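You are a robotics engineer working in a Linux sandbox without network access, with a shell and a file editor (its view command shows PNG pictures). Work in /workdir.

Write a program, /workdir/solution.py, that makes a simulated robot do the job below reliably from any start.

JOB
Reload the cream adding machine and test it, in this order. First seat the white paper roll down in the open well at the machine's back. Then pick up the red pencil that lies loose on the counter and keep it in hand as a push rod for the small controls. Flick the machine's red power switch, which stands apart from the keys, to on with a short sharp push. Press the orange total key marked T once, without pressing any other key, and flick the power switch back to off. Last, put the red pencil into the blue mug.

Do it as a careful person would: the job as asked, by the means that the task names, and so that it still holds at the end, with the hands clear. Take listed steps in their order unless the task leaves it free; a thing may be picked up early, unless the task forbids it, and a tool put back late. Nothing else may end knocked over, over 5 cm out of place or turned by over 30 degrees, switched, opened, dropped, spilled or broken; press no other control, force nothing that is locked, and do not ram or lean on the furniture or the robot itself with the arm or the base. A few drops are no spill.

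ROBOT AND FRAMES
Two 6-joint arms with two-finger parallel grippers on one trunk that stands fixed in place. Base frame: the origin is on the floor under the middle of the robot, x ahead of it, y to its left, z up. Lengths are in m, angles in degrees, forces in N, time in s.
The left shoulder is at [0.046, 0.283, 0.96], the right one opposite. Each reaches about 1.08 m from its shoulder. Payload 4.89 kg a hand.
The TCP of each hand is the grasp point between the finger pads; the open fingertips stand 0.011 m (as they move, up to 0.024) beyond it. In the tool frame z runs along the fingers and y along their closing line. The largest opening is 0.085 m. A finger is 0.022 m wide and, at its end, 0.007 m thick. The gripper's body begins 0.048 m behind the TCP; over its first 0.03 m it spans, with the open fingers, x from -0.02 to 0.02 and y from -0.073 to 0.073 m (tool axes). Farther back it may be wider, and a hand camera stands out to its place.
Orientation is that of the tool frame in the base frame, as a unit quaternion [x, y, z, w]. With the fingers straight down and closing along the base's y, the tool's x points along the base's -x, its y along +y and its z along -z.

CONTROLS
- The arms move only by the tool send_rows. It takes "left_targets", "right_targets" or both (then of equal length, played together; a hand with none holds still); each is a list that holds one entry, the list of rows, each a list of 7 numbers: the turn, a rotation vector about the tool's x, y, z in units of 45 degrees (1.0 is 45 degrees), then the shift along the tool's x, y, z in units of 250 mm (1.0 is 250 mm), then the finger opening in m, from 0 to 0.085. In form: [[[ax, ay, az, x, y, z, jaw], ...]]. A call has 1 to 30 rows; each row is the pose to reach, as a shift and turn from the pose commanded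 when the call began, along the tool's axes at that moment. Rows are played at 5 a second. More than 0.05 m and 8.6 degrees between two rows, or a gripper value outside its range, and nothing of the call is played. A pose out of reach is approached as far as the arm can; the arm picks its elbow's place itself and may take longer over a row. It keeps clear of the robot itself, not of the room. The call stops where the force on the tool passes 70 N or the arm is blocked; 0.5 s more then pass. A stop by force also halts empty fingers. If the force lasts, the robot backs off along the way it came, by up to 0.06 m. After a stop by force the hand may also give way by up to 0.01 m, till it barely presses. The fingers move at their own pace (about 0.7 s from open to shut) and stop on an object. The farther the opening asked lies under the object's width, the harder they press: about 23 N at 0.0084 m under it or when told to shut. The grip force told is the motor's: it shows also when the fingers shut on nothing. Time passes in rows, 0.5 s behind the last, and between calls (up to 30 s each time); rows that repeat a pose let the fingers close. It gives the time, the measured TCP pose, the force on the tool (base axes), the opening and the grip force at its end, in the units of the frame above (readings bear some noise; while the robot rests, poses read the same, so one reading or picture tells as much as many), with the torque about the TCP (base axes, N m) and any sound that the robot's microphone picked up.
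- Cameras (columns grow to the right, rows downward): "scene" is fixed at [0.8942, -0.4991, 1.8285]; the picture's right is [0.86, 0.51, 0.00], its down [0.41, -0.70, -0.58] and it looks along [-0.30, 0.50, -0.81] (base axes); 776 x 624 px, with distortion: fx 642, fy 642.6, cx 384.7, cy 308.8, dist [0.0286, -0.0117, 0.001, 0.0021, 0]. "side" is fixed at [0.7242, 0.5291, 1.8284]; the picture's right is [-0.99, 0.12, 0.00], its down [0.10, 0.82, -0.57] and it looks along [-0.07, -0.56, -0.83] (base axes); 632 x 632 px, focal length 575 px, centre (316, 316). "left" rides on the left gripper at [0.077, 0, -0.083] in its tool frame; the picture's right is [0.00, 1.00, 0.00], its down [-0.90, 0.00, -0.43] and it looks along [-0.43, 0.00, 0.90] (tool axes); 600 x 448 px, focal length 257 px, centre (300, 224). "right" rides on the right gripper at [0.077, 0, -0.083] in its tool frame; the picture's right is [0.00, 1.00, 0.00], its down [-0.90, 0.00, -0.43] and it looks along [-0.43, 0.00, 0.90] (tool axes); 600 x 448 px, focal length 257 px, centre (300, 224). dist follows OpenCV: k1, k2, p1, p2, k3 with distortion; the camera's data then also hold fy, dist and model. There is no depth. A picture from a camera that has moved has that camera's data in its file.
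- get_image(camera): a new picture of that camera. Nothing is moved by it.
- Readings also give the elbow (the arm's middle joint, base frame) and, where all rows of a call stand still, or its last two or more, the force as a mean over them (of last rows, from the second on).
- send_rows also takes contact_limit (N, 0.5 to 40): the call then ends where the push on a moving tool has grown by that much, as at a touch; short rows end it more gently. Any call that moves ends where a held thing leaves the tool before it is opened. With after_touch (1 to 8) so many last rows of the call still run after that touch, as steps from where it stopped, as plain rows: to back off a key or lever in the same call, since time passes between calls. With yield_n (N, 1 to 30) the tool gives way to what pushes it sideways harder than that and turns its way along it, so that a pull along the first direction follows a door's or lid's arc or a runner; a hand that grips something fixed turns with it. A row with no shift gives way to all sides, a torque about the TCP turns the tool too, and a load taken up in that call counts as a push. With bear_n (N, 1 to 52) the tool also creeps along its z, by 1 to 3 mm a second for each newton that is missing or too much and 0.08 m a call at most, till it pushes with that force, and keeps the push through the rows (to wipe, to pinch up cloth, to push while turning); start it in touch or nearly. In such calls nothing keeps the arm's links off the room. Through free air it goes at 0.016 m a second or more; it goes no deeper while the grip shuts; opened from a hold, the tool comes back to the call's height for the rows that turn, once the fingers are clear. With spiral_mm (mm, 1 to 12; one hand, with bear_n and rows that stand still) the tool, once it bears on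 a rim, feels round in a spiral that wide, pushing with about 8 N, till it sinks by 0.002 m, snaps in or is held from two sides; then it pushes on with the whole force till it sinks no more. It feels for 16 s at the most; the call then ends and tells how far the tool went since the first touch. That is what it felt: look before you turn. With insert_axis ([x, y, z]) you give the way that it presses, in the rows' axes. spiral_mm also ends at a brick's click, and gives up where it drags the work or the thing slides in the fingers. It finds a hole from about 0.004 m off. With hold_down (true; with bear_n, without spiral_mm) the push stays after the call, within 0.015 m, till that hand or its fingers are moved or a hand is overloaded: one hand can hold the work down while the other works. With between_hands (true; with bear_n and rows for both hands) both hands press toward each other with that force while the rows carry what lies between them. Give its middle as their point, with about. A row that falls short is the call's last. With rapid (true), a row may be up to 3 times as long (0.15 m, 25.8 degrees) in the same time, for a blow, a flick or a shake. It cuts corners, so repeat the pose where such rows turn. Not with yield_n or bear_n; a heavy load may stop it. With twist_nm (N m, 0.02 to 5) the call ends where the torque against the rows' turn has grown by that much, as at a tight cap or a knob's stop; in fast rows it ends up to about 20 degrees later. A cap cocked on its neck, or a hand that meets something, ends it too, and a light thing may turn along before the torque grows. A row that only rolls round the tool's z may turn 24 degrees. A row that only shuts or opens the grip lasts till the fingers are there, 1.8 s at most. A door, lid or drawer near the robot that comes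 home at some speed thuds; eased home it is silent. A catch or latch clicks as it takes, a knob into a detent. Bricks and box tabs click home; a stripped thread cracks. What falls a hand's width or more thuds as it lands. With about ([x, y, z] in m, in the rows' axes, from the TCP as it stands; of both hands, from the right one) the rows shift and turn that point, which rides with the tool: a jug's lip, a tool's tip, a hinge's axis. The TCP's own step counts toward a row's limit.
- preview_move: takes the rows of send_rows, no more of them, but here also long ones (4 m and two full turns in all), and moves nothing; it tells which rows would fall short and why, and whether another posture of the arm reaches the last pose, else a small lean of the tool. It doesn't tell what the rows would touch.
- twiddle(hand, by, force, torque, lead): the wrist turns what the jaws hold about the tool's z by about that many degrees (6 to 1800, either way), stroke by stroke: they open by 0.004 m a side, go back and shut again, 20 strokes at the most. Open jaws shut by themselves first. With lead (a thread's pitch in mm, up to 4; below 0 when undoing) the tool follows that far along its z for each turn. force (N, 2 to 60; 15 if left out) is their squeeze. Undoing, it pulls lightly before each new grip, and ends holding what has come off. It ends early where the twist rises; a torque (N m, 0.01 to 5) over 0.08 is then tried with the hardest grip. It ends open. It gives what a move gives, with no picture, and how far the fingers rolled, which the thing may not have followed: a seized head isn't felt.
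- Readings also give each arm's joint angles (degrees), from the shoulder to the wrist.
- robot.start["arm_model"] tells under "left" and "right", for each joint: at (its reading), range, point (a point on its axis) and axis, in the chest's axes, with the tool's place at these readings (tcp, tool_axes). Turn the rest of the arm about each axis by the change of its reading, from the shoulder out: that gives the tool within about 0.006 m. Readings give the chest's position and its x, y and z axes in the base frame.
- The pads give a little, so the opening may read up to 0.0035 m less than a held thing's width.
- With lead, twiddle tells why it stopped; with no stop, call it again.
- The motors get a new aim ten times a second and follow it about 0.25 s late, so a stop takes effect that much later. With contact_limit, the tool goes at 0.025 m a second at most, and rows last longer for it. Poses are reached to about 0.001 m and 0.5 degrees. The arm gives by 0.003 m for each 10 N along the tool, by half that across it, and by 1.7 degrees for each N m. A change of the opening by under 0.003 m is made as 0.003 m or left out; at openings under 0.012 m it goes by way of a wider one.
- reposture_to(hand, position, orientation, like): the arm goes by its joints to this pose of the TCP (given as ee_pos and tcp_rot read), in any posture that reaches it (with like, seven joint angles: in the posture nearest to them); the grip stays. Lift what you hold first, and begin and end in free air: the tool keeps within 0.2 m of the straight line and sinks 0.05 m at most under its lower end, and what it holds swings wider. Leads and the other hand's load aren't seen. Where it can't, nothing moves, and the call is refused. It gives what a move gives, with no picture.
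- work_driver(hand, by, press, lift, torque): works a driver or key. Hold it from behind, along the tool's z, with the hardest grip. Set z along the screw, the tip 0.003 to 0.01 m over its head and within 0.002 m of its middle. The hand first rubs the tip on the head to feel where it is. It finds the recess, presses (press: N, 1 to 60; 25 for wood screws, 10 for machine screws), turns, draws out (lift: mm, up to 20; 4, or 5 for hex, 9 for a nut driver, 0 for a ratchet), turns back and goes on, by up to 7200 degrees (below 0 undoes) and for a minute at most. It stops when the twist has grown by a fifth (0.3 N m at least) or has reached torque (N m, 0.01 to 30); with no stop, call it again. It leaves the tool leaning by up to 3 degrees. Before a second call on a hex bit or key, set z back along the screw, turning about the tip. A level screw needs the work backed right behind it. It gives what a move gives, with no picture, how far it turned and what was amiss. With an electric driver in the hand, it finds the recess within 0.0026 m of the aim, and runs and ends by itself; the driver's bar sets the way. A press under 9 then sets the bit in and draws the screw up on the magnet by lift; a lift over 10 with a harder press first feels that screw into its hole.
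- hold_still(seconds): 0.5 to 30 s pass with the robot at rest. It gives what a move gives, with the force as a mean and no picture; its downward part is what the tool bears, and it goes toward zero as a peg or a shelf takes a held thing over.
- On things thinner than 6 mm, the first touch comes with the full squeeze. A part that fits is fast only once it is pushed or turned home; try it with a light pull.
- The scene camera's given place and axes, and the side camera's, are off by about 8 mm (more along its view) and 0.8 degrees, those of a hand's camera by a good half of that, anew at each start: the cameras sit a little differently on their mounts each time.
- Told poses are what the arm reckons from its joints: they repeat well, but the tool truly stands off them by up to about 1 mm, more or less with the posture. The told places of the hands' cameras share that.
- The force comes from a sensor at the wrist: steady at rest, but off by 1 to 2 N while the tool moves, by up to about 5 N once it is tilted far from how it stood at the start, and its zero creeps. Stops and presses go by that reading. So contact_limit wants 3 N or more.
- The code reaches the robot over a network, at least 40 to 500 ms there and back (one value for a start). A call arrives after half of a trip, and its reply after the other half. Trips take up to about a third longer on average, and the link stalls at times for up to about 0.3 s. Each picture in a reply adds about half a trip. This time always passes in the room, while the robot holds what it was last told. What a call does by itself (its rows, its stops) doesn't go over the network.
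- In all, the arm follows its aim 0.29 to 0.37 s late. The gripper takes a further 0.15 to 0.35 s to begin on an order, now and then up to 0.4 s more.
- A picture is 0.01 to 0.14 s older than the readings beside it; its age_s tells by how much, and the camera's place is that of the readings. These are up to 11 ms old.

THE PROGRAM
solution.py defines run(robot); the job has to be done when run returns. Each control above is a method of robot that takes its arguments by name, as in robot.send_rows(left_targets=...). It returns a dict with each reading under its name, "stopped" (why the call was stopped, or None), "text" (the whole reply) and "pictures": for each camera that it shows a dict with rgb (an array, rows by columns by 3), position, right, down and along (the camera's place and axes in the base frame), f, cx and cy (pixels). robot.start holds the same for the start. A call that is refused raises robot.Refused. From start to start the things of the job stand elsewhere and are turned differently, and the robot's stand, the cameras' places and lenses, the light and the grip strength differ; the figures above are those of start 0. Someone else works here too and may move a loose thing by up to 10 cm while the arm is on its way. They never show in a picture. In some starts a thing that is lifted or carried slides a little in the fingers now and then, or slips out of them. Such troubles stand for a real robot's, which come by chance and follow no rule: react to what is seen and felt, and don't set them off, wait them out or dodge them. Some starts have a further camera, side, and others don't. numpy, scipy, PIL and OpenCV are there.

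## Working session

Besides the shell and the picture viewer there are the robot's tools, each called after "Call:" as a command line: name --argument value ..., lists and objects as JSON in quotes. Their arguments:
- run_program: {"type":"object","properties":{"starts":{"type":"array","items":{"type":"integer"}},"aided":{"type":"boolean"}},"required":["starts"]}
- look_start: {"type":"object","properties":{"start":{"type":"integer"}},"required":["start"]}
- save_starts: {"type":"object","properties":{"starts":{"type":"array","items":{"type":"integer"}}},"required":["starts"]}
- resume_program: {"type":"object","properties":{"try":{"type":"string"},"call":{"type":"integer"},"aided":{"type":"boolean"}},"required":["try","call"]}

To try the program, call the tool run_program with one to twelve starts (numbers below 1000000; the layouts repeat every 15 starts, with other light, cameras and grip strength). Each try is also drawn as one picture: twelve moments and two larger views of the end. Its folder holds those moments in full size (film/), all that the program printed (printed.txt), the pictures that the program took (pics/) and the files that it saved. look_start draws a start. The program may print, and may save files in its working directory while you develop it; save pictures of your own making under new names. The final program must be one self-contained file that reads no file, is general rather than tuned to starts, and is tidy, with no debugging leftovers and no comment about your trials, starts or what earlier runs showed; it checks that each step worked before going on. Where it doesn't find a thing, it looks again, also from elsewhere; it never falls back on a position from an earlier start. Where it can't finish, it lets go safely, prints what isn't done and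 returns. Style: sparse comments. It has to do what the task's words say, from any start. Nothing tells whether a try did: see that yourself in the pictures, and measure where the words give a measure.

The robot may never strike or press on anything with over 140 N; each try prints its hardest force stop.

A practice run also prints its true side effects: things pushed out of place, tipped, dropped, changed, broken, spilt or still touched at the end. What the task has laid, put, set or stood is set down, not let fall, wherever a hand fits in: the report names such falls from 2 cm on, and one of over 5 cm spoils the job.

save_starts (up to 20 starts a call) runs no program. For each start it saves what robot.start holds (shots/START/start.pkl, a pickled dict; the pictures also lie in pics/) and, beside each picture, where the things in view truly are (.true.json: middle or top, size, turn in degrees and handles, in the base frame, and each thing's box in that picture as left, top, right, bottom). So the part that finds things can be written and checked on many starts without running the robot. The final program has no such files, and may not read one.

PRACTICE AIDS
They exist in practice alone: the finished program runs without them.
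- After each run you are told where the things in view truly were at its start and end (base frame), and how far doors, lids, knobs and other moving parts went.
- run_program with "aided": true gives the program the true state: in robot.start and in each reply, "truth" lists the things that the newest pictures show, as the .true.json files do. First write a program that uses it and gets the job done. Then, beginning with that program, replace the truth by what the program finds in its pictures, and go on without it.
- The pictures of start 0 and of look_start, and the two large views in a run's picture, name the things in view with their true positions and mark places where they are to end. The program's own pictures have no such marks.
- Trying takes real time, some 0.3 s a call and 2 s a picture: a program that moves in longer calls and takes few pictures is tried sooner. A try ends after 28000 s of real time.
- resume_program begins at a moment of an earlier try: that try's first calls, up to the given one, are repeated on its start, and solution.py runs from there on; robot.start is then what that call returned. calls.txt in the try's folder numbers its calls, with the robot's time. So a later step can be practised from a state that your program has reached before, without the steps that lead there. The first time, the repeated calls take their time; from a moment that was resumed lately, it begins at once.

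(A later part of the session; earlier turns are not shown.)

View /workdir/runs/029_start101414/film.png

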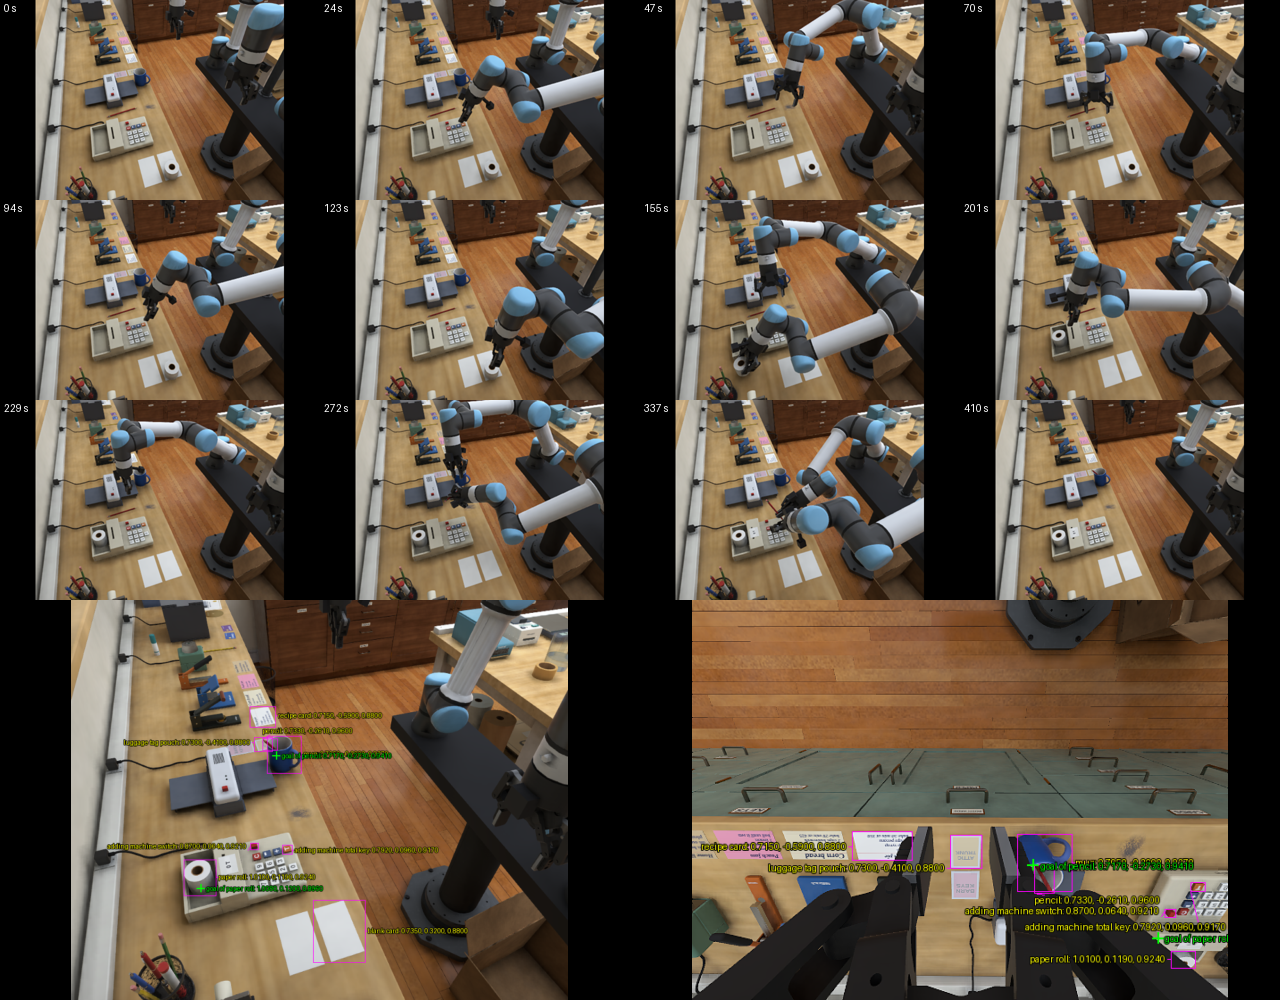

